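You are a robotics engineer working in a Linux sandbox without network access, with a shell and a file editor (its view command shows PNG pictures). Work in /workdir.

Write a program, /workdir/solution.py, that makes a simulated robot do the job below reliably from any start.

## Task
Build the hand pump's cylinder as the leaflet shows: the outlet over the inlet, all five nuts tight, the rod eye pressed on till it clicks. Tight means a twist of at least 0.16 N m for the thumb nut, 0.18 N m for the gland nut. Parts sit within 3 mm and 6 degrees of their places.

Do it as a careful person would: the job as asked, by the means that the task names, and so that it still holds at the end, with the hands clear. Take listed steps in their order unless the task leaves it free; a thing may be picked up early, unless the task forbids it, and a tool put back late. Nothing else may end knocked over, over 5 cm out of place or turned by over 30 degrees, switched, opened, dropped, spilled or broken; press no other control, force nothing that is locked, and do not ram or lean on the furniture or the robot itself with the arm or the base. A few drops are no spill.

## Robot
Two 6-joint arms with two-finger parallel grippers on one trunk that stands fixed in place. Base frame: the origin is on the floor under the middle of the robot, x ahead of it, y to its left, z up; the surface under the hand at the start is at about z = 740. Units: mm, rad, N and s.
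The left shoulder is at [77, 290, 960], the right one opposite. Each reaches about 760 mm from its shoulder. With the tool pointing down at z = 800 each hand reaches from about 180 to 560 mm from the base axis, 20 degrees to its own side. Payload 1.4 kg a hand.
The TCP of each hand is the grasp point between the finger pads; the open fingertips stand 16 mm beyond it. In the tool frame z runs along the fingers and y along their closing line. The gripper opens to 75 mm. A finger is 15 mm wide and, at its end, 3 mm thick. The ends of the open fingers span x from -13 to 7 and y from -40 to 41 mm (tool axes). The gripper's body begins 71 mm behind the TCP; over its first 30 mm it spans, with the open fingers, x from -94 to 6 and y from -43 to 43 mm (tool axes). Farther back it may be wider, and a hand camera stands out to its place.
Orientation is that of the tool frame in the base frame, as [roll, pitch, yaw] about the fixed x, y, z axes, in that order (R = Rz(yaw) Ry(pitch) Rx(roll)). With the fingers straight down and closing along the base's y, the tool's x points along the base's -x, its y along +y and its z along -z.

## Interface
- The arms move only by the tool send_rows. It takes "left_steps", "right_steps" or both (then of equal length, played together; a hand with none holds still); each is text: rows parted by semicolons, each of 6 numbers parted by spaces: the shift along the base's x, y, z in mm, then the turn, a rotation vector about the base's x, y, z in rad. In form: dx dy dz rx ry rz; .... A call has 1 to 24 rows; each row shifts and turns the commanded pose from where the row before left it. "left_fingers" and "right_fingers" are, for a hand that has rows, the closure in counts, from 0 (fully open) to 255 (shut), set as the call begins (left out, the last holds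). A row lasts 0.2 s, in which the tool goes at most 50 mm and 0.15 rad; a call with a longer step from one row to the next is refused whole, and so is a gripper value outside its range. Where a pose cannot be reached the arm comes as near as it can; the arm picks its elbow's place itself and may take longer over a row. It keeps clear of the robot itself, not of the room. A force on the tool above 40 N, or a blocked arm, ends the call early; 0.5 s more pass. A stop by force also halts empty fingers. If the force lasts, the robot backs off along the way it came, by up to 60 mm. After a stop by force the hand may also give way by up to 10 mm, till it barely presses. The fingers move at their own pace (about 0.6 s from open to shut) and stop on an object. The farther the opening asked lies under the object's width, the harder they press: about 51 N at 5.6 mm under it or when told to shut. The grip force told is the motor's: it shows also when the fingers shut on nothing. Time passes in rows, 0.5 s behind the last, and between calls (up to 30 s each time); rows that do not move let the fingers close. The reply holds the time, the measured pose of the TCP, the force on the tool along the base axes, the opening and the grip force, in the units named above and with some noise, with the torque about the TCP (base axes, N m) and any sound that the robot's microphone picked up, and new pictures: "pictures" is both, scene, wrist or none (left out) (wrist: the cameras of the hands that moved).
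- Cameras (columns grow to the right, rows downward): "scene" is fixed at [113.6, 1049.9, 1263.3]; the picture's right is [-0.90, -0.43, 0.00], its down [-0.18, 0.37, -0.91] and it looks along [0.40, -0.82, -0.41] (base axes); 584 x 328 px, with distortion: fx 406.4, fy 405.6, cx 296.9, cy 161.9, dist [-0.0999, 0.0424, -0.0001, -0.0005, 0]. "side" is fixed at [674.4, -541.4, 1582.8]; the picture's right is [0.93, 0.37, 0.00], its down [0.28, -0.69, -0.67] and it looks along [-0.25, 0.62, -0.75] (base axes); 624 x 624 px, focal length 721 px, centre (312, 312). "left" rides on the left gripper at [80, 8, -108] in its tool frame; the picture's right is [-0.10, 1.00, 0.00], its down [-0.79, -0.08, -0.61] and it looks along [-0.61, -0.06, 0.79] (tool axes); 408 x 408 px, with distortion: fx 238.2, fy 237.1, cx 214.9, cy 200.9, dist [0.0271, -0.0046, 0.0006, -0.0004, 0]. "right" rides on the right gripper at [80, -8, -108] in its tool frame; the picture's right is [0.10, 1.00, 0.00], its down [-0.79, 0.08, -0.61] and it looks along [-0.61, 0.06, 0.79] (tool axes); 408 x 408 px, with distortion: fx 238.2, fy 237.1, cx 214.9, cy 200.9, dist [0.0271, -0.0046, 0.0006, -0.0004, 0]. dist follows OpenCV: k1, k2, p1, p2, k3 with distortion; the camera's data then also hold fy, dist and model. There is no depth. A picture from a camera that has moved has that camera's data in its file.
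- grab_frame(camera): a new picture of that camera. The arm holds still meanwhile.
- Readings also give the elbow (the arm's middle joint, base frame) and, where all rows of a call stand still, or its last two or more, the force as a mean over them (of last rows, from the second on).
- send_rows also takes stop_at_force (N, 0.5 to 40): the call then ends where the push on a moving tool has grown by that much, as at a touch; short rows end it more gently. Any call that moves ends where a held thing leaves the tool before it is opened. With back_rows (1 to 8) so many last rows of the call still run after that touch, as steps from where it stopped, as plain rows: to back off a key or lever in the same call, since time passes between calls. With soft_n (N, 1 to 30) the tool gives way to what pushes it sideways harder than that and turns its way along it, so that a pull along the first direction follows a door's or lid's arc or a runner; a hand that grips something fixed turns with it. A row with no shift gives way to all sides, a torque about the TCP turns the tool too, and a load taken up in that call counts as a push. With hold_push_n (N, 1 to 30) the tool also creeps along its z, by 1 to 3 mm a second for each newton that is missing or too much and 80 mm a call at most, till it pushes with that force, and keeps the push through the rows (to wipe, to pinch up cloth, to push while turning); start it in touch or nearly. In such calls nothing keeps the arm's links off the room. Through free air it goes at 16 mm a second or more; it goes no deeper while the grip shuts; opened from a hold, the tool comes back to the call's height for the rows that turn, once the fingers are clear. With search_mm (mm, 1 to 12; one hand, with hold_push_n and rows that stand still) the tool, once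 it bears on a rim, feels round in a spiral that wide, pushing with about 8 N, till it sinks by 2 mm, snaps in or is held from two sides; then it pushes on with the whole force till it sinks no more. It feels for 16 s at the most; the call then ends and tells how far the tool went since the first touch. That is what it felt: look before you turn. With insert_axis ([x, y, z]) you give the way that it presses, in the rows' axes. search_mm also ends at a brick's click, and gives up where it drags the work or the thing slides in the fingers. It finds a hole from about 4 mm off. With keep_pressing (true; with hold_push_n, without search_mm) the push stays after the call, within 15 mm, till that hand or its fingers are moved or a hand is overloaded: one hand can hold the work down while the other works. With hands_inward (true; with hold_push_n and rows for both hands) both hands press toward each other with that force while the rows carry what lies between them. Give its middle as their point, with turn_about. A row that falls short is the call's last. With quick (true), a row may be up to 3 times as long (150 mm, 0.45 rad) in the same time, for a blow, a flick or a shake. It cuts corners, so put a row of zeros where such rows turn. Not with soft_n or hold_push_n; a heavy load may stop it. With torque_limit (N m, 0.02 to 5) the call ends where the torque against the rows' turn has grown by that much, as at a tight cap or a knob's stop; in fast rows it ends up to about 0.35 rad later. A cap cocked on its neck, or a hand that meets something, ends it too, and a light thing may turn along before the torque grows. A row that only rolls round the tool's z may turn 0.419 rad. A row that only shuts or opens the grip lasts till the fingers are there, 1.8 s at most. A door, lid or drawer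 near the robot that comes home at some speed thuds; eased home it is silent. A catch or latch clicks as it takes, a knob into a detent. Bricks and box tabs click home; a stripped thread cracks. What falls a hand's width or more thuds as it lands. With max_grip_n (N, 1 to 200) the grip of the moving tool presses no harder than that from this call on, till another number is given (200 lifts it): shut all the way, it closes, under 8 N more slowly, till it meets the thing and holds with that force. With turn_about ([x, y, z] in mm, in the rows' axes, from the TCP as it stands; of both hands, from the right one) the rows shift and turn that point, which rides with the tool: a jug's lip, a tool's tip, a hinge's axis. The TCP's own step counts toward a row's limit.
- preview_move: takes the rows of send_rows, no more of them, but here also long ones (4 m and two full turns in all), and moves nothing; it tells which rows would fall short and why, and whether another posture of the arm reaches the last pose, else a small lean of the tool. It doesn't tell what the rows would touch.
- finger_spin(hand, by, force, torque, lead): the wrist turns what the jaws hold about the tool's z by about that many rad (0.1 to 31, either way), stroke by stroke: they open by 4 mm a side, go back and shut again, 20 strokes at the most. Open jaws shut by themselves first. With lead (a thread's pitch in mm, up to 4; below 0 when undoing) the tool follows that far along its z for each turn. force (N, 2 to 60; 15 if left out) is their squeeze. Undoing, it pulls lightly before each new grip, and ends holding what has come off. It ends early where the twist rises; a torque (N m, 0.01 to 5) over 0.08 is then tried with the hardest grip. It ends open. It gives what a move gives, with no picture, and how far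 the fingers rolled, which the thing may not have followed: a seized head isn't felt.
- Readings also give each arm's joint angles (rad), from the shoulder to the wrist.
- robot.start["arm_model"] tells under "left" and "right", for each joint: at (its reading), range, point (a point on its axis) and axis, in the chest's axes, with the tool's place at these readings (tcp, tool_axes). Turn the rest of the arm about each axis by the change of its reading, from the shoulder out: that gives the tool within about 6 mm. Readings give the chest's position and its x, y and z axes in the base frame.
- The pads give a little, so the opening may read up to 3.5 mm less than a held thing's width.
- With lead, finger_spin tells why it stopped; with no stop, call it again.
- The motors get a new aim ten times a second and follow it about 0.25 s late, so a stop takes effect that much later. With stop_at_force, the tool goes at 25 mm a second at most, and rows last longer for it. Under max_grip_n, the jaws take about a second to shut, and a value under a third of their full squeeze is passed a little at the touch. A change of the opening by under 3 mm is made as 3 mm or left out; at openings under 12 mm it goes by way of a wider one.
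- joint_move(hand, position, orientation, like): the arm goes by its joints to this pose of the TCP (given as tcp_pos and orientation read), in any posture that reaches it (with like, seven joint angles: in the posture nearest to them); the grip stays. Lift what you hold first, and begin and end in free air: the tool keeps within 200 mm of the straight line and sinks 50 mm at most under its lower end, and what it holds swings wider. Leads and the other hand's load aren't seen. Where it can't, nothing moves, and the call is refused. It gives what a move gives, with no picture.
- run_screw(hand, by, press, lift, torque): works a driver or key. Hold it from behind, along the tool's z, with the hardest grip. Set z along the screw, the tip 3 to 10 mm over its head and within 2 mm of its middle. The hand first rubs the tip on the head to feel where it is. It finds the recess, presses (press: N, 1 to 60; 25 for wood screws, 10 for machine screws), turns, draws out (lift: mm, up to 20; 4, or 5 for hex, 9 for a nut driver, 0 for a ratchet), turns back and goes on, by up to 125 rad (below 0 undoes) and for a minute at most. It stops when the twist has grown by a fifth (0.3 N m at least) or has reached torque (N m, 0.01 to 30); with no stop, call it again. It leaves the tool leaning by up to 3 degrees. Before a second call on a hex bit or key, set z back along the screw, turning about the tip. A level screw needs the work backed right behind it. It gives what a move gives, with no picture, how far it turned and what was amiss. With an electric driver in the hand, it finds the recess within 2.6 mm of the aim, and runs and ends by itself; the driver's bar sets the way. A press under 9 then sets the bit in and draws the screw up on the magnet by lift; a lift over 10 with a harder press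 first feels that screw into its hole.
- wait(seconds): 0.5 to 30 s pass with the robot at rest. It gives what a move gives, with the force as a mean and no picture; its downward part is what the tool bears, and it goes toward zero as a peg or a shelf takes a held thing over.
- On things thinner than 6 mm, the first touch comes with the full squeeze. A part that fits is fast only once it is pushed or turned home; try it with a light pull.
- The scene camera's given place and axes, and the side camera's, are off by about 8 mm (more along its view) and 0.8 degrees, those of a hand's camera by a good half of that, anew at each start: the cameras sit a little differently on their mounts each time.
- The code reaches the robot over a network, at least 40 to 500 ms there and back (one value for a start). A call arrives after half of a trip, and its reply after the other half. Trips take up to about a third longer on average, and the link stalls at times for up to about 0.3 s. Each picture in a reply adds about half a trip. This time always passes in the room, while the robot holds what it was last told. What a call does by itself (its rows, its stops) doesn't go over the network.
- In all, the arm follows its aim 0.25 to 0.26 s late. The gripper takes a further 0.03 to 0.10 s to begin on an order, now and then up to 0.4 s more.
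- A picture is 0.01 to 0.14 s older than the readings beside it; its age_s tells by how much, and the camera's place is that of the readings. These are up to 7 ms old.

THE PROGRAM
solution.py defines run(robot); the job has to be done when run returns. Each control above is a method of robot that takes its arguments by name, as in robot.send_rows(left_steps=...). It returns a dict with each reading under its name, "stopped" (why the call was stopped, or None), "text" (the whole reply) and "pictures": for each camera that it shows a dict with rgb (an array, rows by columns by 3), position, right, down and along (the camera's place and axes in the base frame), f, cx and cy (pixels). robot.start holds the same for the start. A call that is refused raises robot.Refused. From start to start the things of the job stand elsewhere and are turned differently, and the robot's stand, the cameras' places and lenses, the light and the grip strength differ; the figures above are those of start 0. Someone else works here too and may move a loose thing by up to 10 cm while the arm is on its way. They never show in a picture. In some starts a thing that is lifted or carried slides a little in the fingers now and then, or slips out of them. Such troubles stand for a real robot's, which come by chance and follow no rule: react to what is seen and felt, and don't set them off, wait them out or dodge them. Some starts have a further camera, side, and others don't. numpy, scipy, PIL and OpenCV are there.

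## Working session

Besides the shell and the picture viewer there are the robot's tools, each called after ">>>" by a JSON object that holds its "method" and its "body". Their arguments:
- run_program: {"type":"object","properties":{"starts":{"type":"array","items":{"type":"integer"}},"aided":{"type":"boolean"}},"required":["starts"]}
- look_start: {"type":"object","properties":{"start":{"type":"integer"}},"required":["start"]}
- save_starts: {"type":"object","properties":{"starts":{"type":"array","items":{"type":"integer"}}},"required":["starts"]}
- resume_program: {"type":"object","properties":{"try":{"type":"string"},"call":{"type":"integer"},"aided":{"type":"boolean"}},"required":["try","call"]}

Start 0 reads:
clock: 0.0
left_tcp_pos: [302.7, 135.4, 970.2]
left_orientation: [-3.131, -0.004, 3.129]
left_force: [-1.0, -0.1, -0.1]
left_wrist_torque: [0.0, -0.01, 0.02]
left_grip_width: 75.1
left_gripper_force: 0.1
left_joint angles: [0.517, 0.223, 0.0, 1.616, 1.3, 1.559, 0.504]
left_elbow: [128.1, 261.1, 1216.9]
right_tcp_pos: [300.5, -141.5, 969.5]
right_orientation: [3.135, -0.005, -3.131]
right_force: [0.2, -0.6, 0.6]
right_wrist_torque: [-0.02, 0.01, -0.05]
right_grip_width: 75.1
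right_gripper_force: 0.0
right_joint angles: [0.504, 0.206, 0.0, 1.641, 1.297, 1.562, 0.496]
right_elbow: [125.1, -264.0, 1218.1]
chest position: [-0.0, -0.0, 960.0]
chest axes: [[1.0, 0.0003, 0.0], [-0.0003, 1.0, 0.0], [0.0, 0.0, 1.0]]
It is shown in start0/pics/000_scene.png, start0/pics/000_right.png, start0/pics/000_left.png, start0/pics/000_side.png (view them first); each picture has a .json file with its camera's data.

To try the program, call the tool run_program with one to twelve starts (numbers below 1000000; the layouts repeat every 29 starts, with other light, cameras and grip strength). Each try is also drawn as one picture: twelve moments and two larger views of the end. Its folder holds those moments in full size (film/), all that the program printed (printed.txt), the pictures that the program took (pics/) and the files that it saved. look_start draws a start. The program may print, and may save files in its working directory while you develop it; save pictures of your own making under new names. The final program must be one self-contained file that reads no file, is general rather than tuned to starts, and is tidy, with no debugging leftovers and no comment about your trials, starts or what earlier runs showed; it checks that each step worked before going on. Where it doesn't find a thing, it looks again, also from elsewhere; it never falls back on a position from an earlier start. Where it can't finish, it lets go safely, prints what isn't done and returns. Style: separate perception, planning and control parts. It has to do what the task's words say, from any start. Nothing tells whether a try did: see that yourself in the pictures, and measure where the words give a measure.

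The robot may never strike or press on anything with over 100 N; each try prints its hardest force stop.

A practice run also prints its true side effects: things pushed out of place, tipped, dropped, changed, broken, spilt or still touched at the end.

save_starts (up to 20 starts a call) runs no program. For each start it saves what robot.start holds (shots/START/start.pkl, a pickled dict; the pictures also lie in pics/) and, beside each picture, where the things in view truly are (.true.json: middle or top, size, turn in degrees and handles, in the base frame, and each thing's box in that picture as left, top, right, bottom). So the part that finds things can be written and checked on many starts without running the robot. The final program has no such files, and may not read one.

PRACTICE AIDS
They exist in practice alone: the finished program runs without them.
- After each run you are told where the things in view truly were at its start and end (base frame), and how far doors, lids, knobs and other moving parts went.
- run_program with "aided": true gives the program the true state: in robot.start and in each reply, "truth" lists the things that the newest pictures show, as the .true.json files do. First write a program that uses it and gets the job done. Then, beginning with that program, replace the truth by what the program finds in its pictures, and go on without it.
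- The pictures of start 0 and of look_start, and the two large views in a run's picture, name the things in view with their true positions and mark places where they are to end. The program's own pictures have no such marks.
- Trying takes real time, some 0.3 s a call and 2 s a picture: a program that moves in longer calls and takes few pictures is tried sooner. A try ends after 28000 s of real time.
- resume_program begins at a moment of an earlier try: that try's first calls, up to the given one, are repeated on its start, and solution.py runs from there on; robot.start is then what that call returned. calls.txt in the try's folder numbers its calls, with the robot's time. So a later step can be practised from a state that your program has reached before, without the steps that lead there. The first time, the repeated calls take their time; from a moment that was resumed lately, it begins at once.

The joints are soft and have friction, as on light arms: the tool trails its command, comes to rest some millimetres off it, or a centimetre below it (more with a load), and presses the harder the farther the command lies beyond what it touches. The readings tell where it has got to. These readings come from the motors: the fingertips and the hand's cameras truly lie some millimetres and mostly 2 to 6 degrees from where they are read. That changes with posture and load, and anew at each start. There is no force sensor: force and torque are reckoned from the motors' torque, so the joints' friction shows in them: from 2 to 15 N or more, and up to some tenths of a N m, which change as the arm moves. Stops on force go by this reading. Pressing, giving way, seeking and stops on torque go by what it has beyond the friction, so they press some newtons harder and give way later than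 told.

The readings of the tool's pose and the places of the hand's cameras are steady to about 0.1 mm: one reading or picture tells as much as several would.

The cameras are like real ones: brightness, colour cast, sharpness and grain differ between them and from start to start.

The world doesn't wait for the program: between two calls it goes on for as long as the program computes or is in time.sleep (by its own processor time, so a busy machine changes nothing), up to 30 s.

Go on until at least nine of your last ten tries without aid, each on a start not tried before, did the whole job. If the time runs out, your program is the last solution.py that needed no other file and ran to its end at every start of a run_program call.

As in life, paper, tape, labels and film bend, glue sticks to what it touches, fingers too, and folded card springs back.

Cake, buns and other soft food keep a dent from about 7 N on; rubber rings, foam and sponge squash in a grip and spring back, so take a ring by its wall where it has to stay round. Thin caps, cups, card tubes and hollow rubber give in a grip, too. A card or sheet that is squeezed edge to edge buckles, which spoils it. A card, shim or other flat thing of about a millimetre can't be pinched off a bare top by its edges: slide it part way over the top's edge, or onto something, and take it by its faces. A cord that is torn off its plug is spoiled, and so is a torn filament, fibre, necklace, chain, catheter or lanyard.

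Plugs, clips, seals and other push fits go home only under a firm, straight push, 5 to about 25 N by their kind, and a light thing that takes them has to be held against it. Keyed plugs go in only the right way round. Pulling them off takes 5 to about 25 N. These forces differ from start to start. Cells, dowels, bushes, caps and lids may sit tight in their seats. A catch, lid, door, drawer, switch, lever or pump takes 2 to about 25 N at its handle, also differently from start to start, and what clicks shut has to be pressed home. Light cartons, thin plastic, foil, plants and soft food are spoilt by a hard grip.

```bash
cd /workdir; ls -laR . | head -60; for f in start0/pics/*.json; do echo $f; cat $f; echo; done; nproc; free -g; python3 -V
```

```text
.:
total 16
drwxr-xr-x  4 agent agent 4096 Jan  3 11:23 .
drwxr-xr-x 22 root  root  4096 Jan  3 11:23 ..
drwxr-xr-x  2 agent agent 4096 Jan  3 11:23 pics
drwxr-xr-x  3 agent agent 4096 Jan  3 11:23 start0

./pics:
total 8
drwxr-xr-x 2 agent agent 4096 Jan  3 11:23 .
drwxr-xr-x 4 agent agent 4096 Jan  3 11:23 ..

./start0:
total 12
drwxr-xr-x 3 agent agent 4096 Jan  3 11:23 .
drwxr-xr-x 4 agent agent 4096 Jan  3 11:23 ..
drwxr-xr-x 2 agent agent 4096 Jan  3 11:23 pics

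./start0/pics:
total 1292
drwxr-xr-x 2 agent agent   4096 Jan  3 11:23 .
drwxr-xr-x 3 agent agent   4096 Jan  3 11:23 ..
-rw-r--r-- 1 agent agent    277 Jan  1  1970 000_left.json
-rw-r--r-- 1 agent agent 207129 Jan  1  1970 000_left.png
-rw-r--r-- 1 agent agent    275 Jan  1  1970 000_right.json
-rw-r--r-- 1 agent agent 224217 Jan  1  1970 000_right.png
-rw-r--r-- 1 agent agent    278 Jan  1  1970 000_scene.json
-rw-r--r-- 1 agent agent 266801 Jan  1  1970 000_scene.png
-rw-r--r-- 1 agent agent    196 Jan  1  1970 000_side.json
-rw-r--r-- 1 agent agent 593093 Jan  1  1970 000_side.png
start0/pics/000_left.json
{"position": [224.1, 145.5, 1078.7], "right": [0.1093, 0.9939, -0.0109], "down": [0.7892, -0.0801, 0.6089], "along": [0.6044, -0.0752, -0.7931], "f": 238.2, "cx": 214.9, "cy": 200.9, "fy": 237.1, "dist": [0.0271, -0.0046, 0.0006, -0.0004, 0], "model": "radial", "age_s": 0.017}
start0/pics/000_right.json
{"position": [221.5, -152.1, 1077.9], "right": [-0.1081, 0.9941, 0.0079], "down": [0.7895, 0.0809, 0.6084], "along": [0.6042, 0.072, -0.7936], "f": 238.2, "cx": 214.9, "cy": 200.9, "fy": 237.1, "dist": [0.0271, -0.0046, 0.0006, -0.0004, 0], "model": "radial", "age_s": 0.031}
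start0/pics/000_scene.json
{"position": [113.6, 1049.9, 1263.3], "right": [-0.9015, -0.4328, 0.0], "down": [-0.1758, 0.3663, -0.9137], "along": [0.3955, -0.8237, -0.4063], "f": 406.4, "cx": 296.9, "cy": 161.9, "fy": 405.6, "dist": [-0.0999, 0.0424, -0.0001, -0.0005, 0], "model": "radial", "age_s": 0.099}
start0/pics/000_side.json
{"position": [674.4, -541.4, 1582.8], "right": [0.9295, 0.3689, 0.0], "down": [0.2753, -0.6938, -0.6654], "along": [-0.2454, 0.6185, -0.7465], "f": 720.7, "cx": 312.0, "cy": 312.0, "age_s": 0.044}
2
               total        used        free      shared  buff/cache   available
Mem:               3           0           3           0           0           3
Swap:              0           0           0
Python 3.13.15
```

View /workdir/start0/pics/000_scene.png

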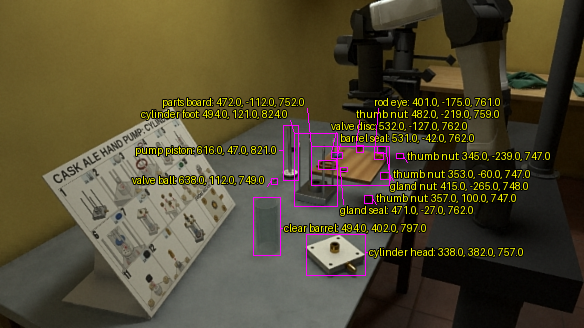

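View /workdir/start0/pics/000_right.png

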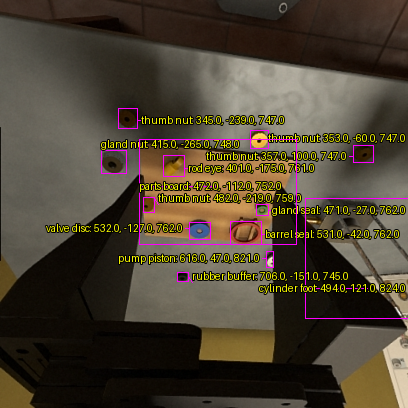

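View /workdir/start0/pics/000_left.png

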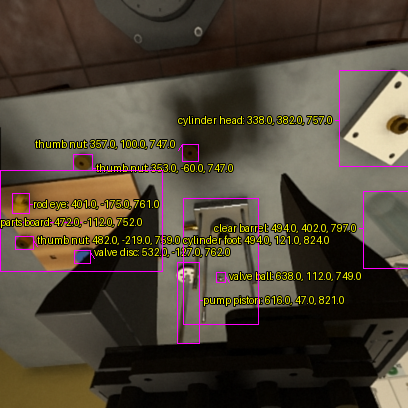

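View /workdir/start0/pics/000_side.png

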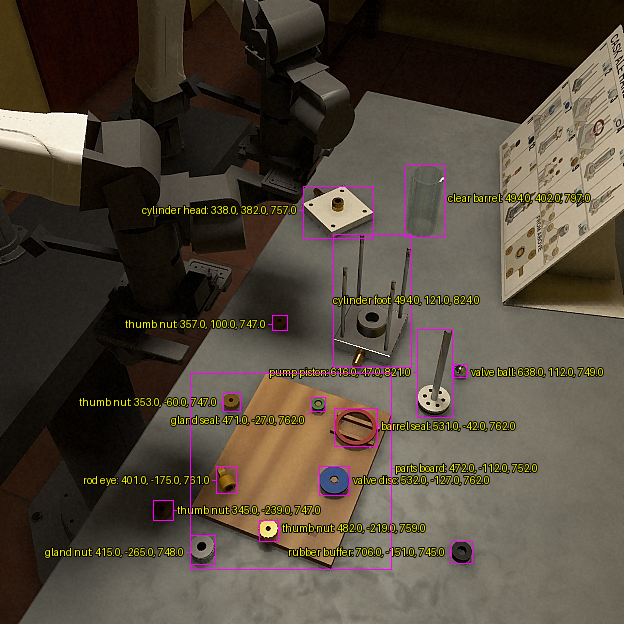

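>>> {"method": "save_starts", "body": {"starts": [0,1,2,3,4,5,6,7,8,9,10,11,12,13,14,15,16,17,18,19]}}

```text
shots/0: start.pkl, pics/000_scene.true.json, pics/000_right.true.json, pics/000_left.true.json, pics/000_side.true.json
shots/1: start.pkl, pics/000_scene.true.json, pics/000_right.true.json, pics/000_left.true.json, pics/000_side.true.json
shots/2: start.pkl, pics/000_scene.true.json, pics/000_right.true.json, pics/000_left.true.json, pics/000_side.true.json
shots/3: start.pkl, pics/000_scene.true.json, pics/000_right.true.json, pics/000_left.true.json, pics/000_side.true.json
shots/4: start.pkl, pics/000_scene.true.json, pics/000_right.true.json, pics/000_left.true.json, pics/000_side.true.json
shots/5: start.pkl, pics/000_scene.true.json, pics/000_right.true.json, pics/000_left.true.json, pics/000_side.true.json
shots/6: start.pkl, pics/000_scene.true.json, pics/000_right.true.json, pics/000_left.true.json, pics/000_side.true.json
shots/7: start.pkl, pics/000_scene.true.json, pics/000_right.true.json, pics/000_left.true.json, pics/000_side.true.json
shots/8: start.pkl, pics/000_scene.true.json, pics/000_right.true.json, pics/000_left.true.json, pics/000_side.true.json
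shots/9: start.pkl, pics/000_scene.true.json, pics/000_right.true.json, pics/000_left.true.json, pics/000_side.true.json
shots/10: start.pkl, pics/000_scene.true.json, pics/000_right.true.json, pics/000_left.true.json, pics/000_side.true.json
shots/11: start.pkl, pics/000_scene.true.json, pics/000_right.true.json, pics/000_left.true.json, pics/000_side.true.json
shots/12: start.pkl, pics/000_scene.true.json, pics/000_right.true.json, pics/000_left.true.json, pics/000_side.true.json
shots/13: start.pkl, pics/000_scene.true.json, pics/000_right.true.json, pics/000_left.true.json, pics/000_side.true.json
shots/14: start.pkl, pics/000_scene.true.json, pics/000_right.true.json, pics/000_left.true.json, pics/000_side.true.json
shots/15: start.pkl, pics/000_scene.true.json, pics/000_right.true.json, pics/000_left.true.json, pics/000_side.true.json
shots/16: start.pkl, pics/000_scene.true.json, pics/000_right.true.json, pics/000_left.true.json, pics/000_side.true.json
shots/17: start.pkl, pics/000_scene.true.json, pics/000_right.true.json, pics/000_left.true.json, pics/000_side.true.json
shots/18: start.pkl, pics/000_scene.true.json, pics/000_right.true.json, pics/000_left.true.json, pics/000_side.true.json
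shots/19: start.pkl, pics/000_scene.true.json, pics/000_right.true.json, pics/000_left.true.json, pics/000_side.true.json
```

```bash
cd /workdir; ls -la shots/0 shots/0/pics; cat shots/0/pics/000_side.true.json; echo; python3 -c "
import pickle,numpy as np
s=pickle.load(open('shots/0/start.pkl','rb'))
def show(v,ind=0):
    if isinstance(v,dict):
        for k,x in v.items():
            if isinstance(x,dict): print(' '*ind+str(k)+':'); show(x,ind+2)
            elif isinstance(x,np.ndarray) and x.size>20: print(' '*ind+str(k),x.shape,x.dtype)
            else: print(' '*ind+str(k),repr(x))
show(s)
"; pip list 2>/dev/null; which gcc g++ cc
```

```text
shots/0:
total 2696
drwxr-xr-x  3 agent agent    4096 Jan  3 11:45 .
drwxr-xr-x 22 agent agent    4096 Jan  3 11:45 ..
drwxr-xr-x  2 agent agent    4096 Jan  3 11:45 pics
-rw-r--r--  1 agent agent 2746945 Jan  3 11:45 start.pkl

shots/0/pics:
total 1292
drwxr-xr-x 2 agent agent   4096 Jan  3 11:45 .
drwxr-xr-x 3 agent agent   4096 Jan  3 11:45 ..
-rw-r--r-- 1 agent agent    277 Jan  1  1970 000_left.json
-rw-r--r-- 1 agent agent 199200 Jan  1  1970 000_left.png
-rw-r--r-- 1 agent agent   2587 Jan  1  1970 000_left.true.json
-rw-r--r-- 1 agent agent    275 Jan  1  1970 000_right.json
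-rw-r--r-- 1 agent agent 217225 Jan  1  1970 000_right.png
-rw-r--r-- 1 agent agent   2656 Jan  1  1970 000_right.true.json
-rw-r--r-- 1 agent agent    278 Jan  1  1970 000_scene.json
-rw-r--r-- 1 agent agent 257978 Jan  1  1970 000_scene.png
-rw-r--r-- 1 agent agent   2714 Jan  1  1970 000_scene.true.json
-rw-r--r-- 1 agent agent    196 Jan  1  1970 000_side.json
-rw-r--r-- 1 agent agent 599347 Jan  1  1970 000_side.png
-rw-r--r-- 1 agent agent   2743 Jan  1  1970 000_side.true.json
{"time_s": 0.0, "things": [{"name": "valve ball", "centre": [638.0, 112.0, 749.0], "size": [19.0, 19.0, 19.0], "yaw": -70.0, "tilt": 0, "foot_top_z": [740.0, 759.0], "box": [453, 364, 467, 377]}, {"name": "barrel seal", "centre": [531.0, -42.0, 762.0], "size": [57.0, 57.0, 4.0], "yaw": 0.0, "tilt": 0, "foot_top_z": [760.0, 764.0], "box": [334, 408, 377, 446]}, {"name": "clear barrel", "centre": [494.0, 402.0, 797.0], "size": [54.0, 54.0, 115.0], "yaw": -146.0, "tilt": 0, "foot_top_z": [740.0, 855.0], "box": [405, 165, 444, 237]}, {"name": "pump piston", "centre": [616.0, 47.0, 821.0], "size": [45.0, 45.0, 163.0], "yaw": -174.0, "tilt": 0, "foot_top_z": [740.0, 903.0], "box": [417, 329, 452, 417]}, {"name": "valve disc", "centre": [532.0, -127.0, 762.0], "size": [38.0, 38.0, 4.0], "yaw": 0.0, "tilt": 0, "foot_top_z": [760.0, 764.0], "box": [319, 466, 349, 495]}, {"name": "cylinder head", "centre": [338.0, 382.0, 757.0], "size": [115.0, 90.0, 35.0], "yaw": 146.0, "tilt": 0, "foot_top_z": [740.0, 775.0], "box": [303, 186, 373, 238]}, {"name": "gland seal", "centre": [471.0, -27.0, 762.0], "size": [20.0, 20.0, 5.0], "yaw": 0.0, "tilt": 0, "foot_top_z": [760.0, 765.0], "box": [311, 397, 325, 411]}, {"name": "rubber buffer", "centre": [706.0, -151.0, 745.0], "size": [24.0, 24.0, 10.0], "yaw": 75.0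, "tilt": 0, "foot_top_z": [740.0, 750.0], "box": [451, 541, 472, 563]}, {"name": "thumb nut", "centre": [353.0, -60.0, 747.0], "size": [23.0, 23.0, 14.0], "yaw": -4.0, "tilt": 0, "foot_top_z": [740.0, 754.0], "box": [223, 393, 240, 411]}, {"name": "thumb nut", "centre": [345.0, -239.0, 747.0], "size": [23.0, 23.0, 14.0], "yaw": -176.0, "tilt": 0, "foot_top_z": [740.0, 754.0], "box": [153, 500, 173, 520]}, {"name": "thumb nut", "centre": [482.0, -219.0, 759.0], "size": [23.0, 23.0, 14.0], "yaw": 160.0, "tilt": 0, "foot_top_z": [752.0, 766.0], "box": [259, 520, 278, 541]}, {"name": "thumb nut", "centre": [357.0, 100.0, 747.0], "size": [23.0, 23.0, 14.0], "yaw": -175.0, "tilt": 0, "foot_top_z": [740.0, 754.0], "box": [272, 315, 287, 330]}, {"name": "gland nut", "centre": [415.0, -265.0, 748.0], "size": [30.0, 30.0, 17.0], "yaw": 58.0, "tilt": 0, "foot_top_z": [740.0, 757.0], "box": [190, 535, 215, 564]}, {"name": "rod eye", "centre": [401.0, -175.0, 761.0], "size": [18.0, 18.0, 32.0], "yaw": 140.0, "tilt": 90, "foot_top_z": [752.0, 770.0], "box": [216, 466, 236, 493]}, {"name": "cylinder foot", "centre": [494.0, 121.0, 824.0], "size": [115.0, 90.0, 168.0], "yaw": -90.0, "tilt": 0, "foot_top_z": [740.0, 908.0], "box": [333, 234, 411, 367]}, {"name": "parts board", "centre": [472.0, -112.0, 752.0], "size": [230.0, 190.0, 24.0], "yaw": -90.0, "tilt": 0, "foot_top_z": [740.0, 764.0], "box": [190, 373, 391, 569]}]}
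stopped None
text 'clock: 0.0\nleft_tcp_pos: [302.7, 135.4, 970.2]\nleft_orientation: [-3.131, -0.004, 3.129]\nleft_force: [-1.0, -0.1, -0.1]\nleft_wrist_torque: [0.0, -0.01, 0.02]\nleft_grip_width: 75.1\nleft_gripper_force: 0.1\nleft_joint angles: [0.517, 0.223, 0.0, 1.616, 1.3, 1.559, 0.504]\nleft_elbow: [128.1, 261.1, 1216.9]\nright_tcp_pos: [300.5, -141.5, 969.5]\nright_orientation: [3.135, -0.005, -3.131]\nright_force: [0.2, -0.6, 0.6]\nright_wrist_torque: [-0.02, 0.01, -0.05]\nright_grip_width: 75.1\nright_gripper_force: 0.0\nright_joint angles: [0.504, 0.206, 0.0, 1.641, 1.297, 1.562, 0.496]\nright_elbow: [125.1, -264.0, 1218.1]\nchest position: [-0.0, -0.0, 960.0]\nchest axes: [[1.0, 0.0003, 0.0], [-0.0003, 1.0, 0.0], [0.0, 0.0, 1.0]]'
clock 0.0
left_tcp_pos [302.7, 135.4, 970.2]
left_orientation [-3.131, -0.004, 3.129]
left_force [-1.0, -0.1, -0.1]
left_wrist_torque [0.0, -0.01, 0.02]
left_grip_width 75.1
left_gripper_force 0.1
left_joint angles [0.517, 0.223, 0.0, 1.616, 1.3, 1.559, 0.504]
left_elbow [128.1, 261.1, 1216.9]
right_tcp_pos [300.5, -141.5, 969.5]
right_orientation [3.135, -0.005, -3.131]
right_force [0.2, -0.6, 0.6]
right_wrist_torque [-0.02, 0.01, -0.05]
right_grip_width 75.1
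right_gripper_force 0.0
right_joint angles [0.504, 0.206, 0.0, 1.641, 1.297, 1.562, 0.496]
right_elbow [125.1, -264.0, 1218.1]
chest position [-0.0, -0.0, 960.0]
chest axes [[1.0, 0.0003, 0.0], [-0.0003, 1.0, 0.0], [0.0, 0.0, 1.0]]
pictures:
  scene:
    position array([ 113.6, 1049.9, 1263.3])
    right array([-0.9015, -0.4328,  0.    ])
    down array([-0.1758,  0.3663, -0.9137])
    along array([ 0.3955, -0.8237, -0.4063])
    f 406.4
    cx 296.9
    cy 161.9
    fy 405.6
    dist array([-0.0999,  0.0424, -0.0001, -0.0005,  0.    ])
    model 'radial'
    age_s 0.099
    rgb (328, 584, 3) uint8
  right:
    position array([ 221.5, -152.1, 1077.9])
    right array([-0.1081,  0.9941,  0.0079])
    down array([0.7895, 0.0809, 0.6084])
    along array([ 0.6042,  0.072 , -0.7936])
    f 238.2
    cx 214.9
    cy 200.9
    fy 237.1
    dist array([ 0.0271, -0.0046,  0.0006, -0.0004,  0.    ])
    model 'radial'
    age_s 0.031
    rgb (408, 408, 3) uint8
  left:
    position array([ 224.1,  145.5, 1078.7])
    right array([ 0.1093,  0.9939, -0.0109])
    down array([ 0.7892, -0.0801,  0.6089])
    along array([ 0.6044, -0.0752, -0.7931])
    f 238.2
    cx 214.9
    cy 200.9
    fy 237.1
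    dist array([ 0.0271, -0.0046,  0.0006, -0.0004,  0.    ])
    model 'radial'
    age_s 0.017
    rgb (408, 408, 3) uint8
  side:
    position array([ 674.4, -541.4, 1582.8])
    right array([0.9295, 0.3689, 0.    ])
    down array([ 0.2753, -0.6938, -0.6654])
    along array([-0.2454,  0.6185, -0.7465])
    f 720.7
    cx 312.0
    cy 312.0
    age_s 0.044
    rgb (624, 624, 3) uint8
arm_model:
  left:
    at [0.51714, 0.22288, 0.0, 1.61652, 1.30027, 1.5591, 0.50405]
    range [[-2.58309, 3.01942], [-1.53589, 2.05949], [0.0, 0.0], [0.03491, 3.05433], [-1.53589, 1.53589], [0.03491, 3.10669], [-2.05949, 2.05949]]
    point [[60.0, 300.0, -40.9], [77.4, 290.1, 0.0], [77.4, 290.1, 0.0], [128.1, 261.2, 257.5], [347.3, 136.6, 250.3], [381.7, 117.0, 176.3], [347.3, 136.2, 141.0]]
    axis [[0.0, 0.0, -1.0], [0.4943, 0.8693, 0.0], [0.0, 0.0, 0.0], [0.4943, 0.8693, 0.0], [0.4943, 0.8693, 0.0], [0.8693, -0.4943, 0.0017], [0.0043, 0.0111, 0.9999]]
    slides [False, False, False, False, False, False, False]
    tcp [302.7, 135.3, 10.2]
    tool_axes [[-0.9999, 0.0131, 0.0042], [0.0131, 0.9999, -0.0111], [-0.0043, -0.0111, -0.9999]]
  right:
    at [0.50527, 0.20525, 0.0, 1.64078, 1.29661, 1.56259, 0.49567]
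    range [[-2.58309, 3.01942], [-1.53589, 2.05949], [0.0, 0.0], [0.03491, 3.05433], [-1.53589, 1.53589], [0.03491, 3.10669], [-2.05949, 2.05949]]
    point [[60.0, -300.0, -40.9], [77.5, -290.3, 0.0], [77.5, -290.3, 0.0], [124.6, -264.3, 258.5], [345.2, -142.2, 249.6], [379.7, -123.2, 175.6], [344.9, -142.1, 140.3]]
    axis [[0.0, 0.0, 1.0], [-0.484, 0.8751, 0.0], [0.0, 0.0, 0.0], [-0.484, 0.8751, 0.0], [-0.484, 0.8751, 0.0], [-0.8751, -0.484, 0.001], [-0.0049, 0.0067, -1.0]]
    slides [False, False, False, False, False, False, False]
    tcp [300.3, -141.6, 9.5]
    tool_axes [[-0.9999, -0.0095, 0.0048], [-0.0095, 0.9999, 0.0068], [-0.0049, 0.0067, -1.0]]which: no gcc in (/usr/local/sbin:/usr/local/bin:/usr/sbin:/usr/bin:/sbin:/bin)
which: no g++ in (/usr/local/sbin:/usr/local/bin:/usr/sbin:/usr/bin:/sbin:/bin)
which: no cc in (/usr/local/sbin:/usr/local/bin:/usr/sbin:/usr/bin:/sbin:/bin)
```

>>> {"method": "save_starts", "body": {"starts": [20,21,22,23,24,25,26,27,28,29,30,31,32,33,34,35,36,37,38,39]}}

```text
shots/20: start.pkl, pics/000_scene.true.json, pics/000_right.true.json, pics/000_left.true.json, pics/000_side.true.json
shots/21: start.pkl, pics/000_scene.true.json, pics/000_right.true.json, pics/000_left.true.json, pics/000_side.true.json
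shots/22: start.pkl, pics/000_scene.true.json, pics/000_right.true.json, pics/000_left.true.json, pics/000_side.true.json
shots/23: start.pkl, pics/000_scene.true.json, pics/000_right.true.json, pics/000_left.true.json, pics/000_side.true.json
shots/24: start.pkl, pics/000_scene.true.json, pics/000_right.true.json, pics/000_left.true.json, pics/000_side.true.json
shots/25: start.pkl, pics/000_scene.true.json, pics/000_right.true.json, pics/000_left.true.json, pics/000_side.true.json
shots/26: start.pkl, pics/000_scene.true.json, pics/000_right.true.json, pics/000_left.true.json, pics/000_side.true.json
shots/27: start.pkl, pics/000_scene.true.json, pics/000_right.true.json, pics/000_left.true.json, pics/000_side.true.json
shots/28: start.pkl, pics/000_scene.true.json, pics/000_right.true.json, pics/000_left.true.json, pics/000_side.true.json
shots/29: start.pkl, pics/000_scene.true.json, pics/000_right.true.json, pics/000_left.true.json, pics/000_side.true.json
shots/30: start.pkl, pics/000_scene.true.json, pics/000_right.true.json, pics/000_left.true.json, pics/000_side.true.json
shots/31: start.pkl, pics/000_scene.true.json, pics/000_right.true.json, pics/000_left.true.json, pics/000_side.true.json
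shots/32: start.pkl, pics/000_scene.true.json, pics/000_right.true.json, pics/000_left.true.json, pics/000_side.true.json
shots/33: start.pkl, pics/000_scene.true.json, pics/000_right.true.json, pics/000_left.true.json, pics/000_side.true.json
shots/34: start.pkl, pics/000_scene.true.json, pics/000_right.true.json, pics/000_left.true.json, pics/000_side.true.json
shots/35: start.pkl, pics/000_scene.true.json, pics/000_right.true.json, pics/000_left.true.json, pics/000_side.true.json
shots/36: start.pkl, pics/000_scene.true.json, pics/000_right.true.json, pics/000_left.true.json, pics/000_side.true.json
shots/37: start.pkl, pics/000_scene.true.json, pics/000_right.true.json, pics/000_left.true.json, pics/000_side.true.json
shots/38: start.pkl, pics/000_scene.true.json, pics/000_right.true.json, pics/000_left.true.json, pics/000_side.true.json
shots/39: start.pkl, pics/000_scene.true.json, pics/000_right.true.json, pics/000_left.true.json, pics/000_side.true.json
```

```bash
cd /workdir; python3 -c "
import numpy,scipy,cv2,PIL; print(numpy.__version__,scipy.__version__,cv2.__version__,PIL.__version__)
import importlib
for m in ['matplotlib','torch','sklearn','skimage','numba','mujoco']:
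    try: importlib.import_module(m); print(m,'ok')
    except Exception as e: print(m,'no')
"; df -h /workdir; for i in $(seq 0 39); do ls shots/$i/pics/*.png | wc -l; done | tr '\n' ' '
mkdir -p v; python3 -c "
from PIL import Image
im=Image.open('shots/0/pics/000_scene.png').crop((20,120,260,328)).resize((1200,1040),Image.LANCZOS); im.save('v/a.png')
im=Image.open('shots/0/pics/000_side.png').crop((140,140,520,600)).resize((380*3,460*3),Image.LANCZOS); im.save('v/b.png')
"
```

```text
2.3.5 1.16.1 4.12.0 12.3.0
matplotlib no
torch no
sklearn no
skimage no
numba no
mujoco ok
Filesystem      Size  Used Avail Use% Mounted on
/dev/vda        252G  1.5G   80G   2% /
4 4 4 4 4 4 4 4 4 4 4 4 4 4 4 4 4 4 4 4 4 4 4 4 4 4 4 4 4 4 4 4 4 4 4 4 4 4 4 4 
```

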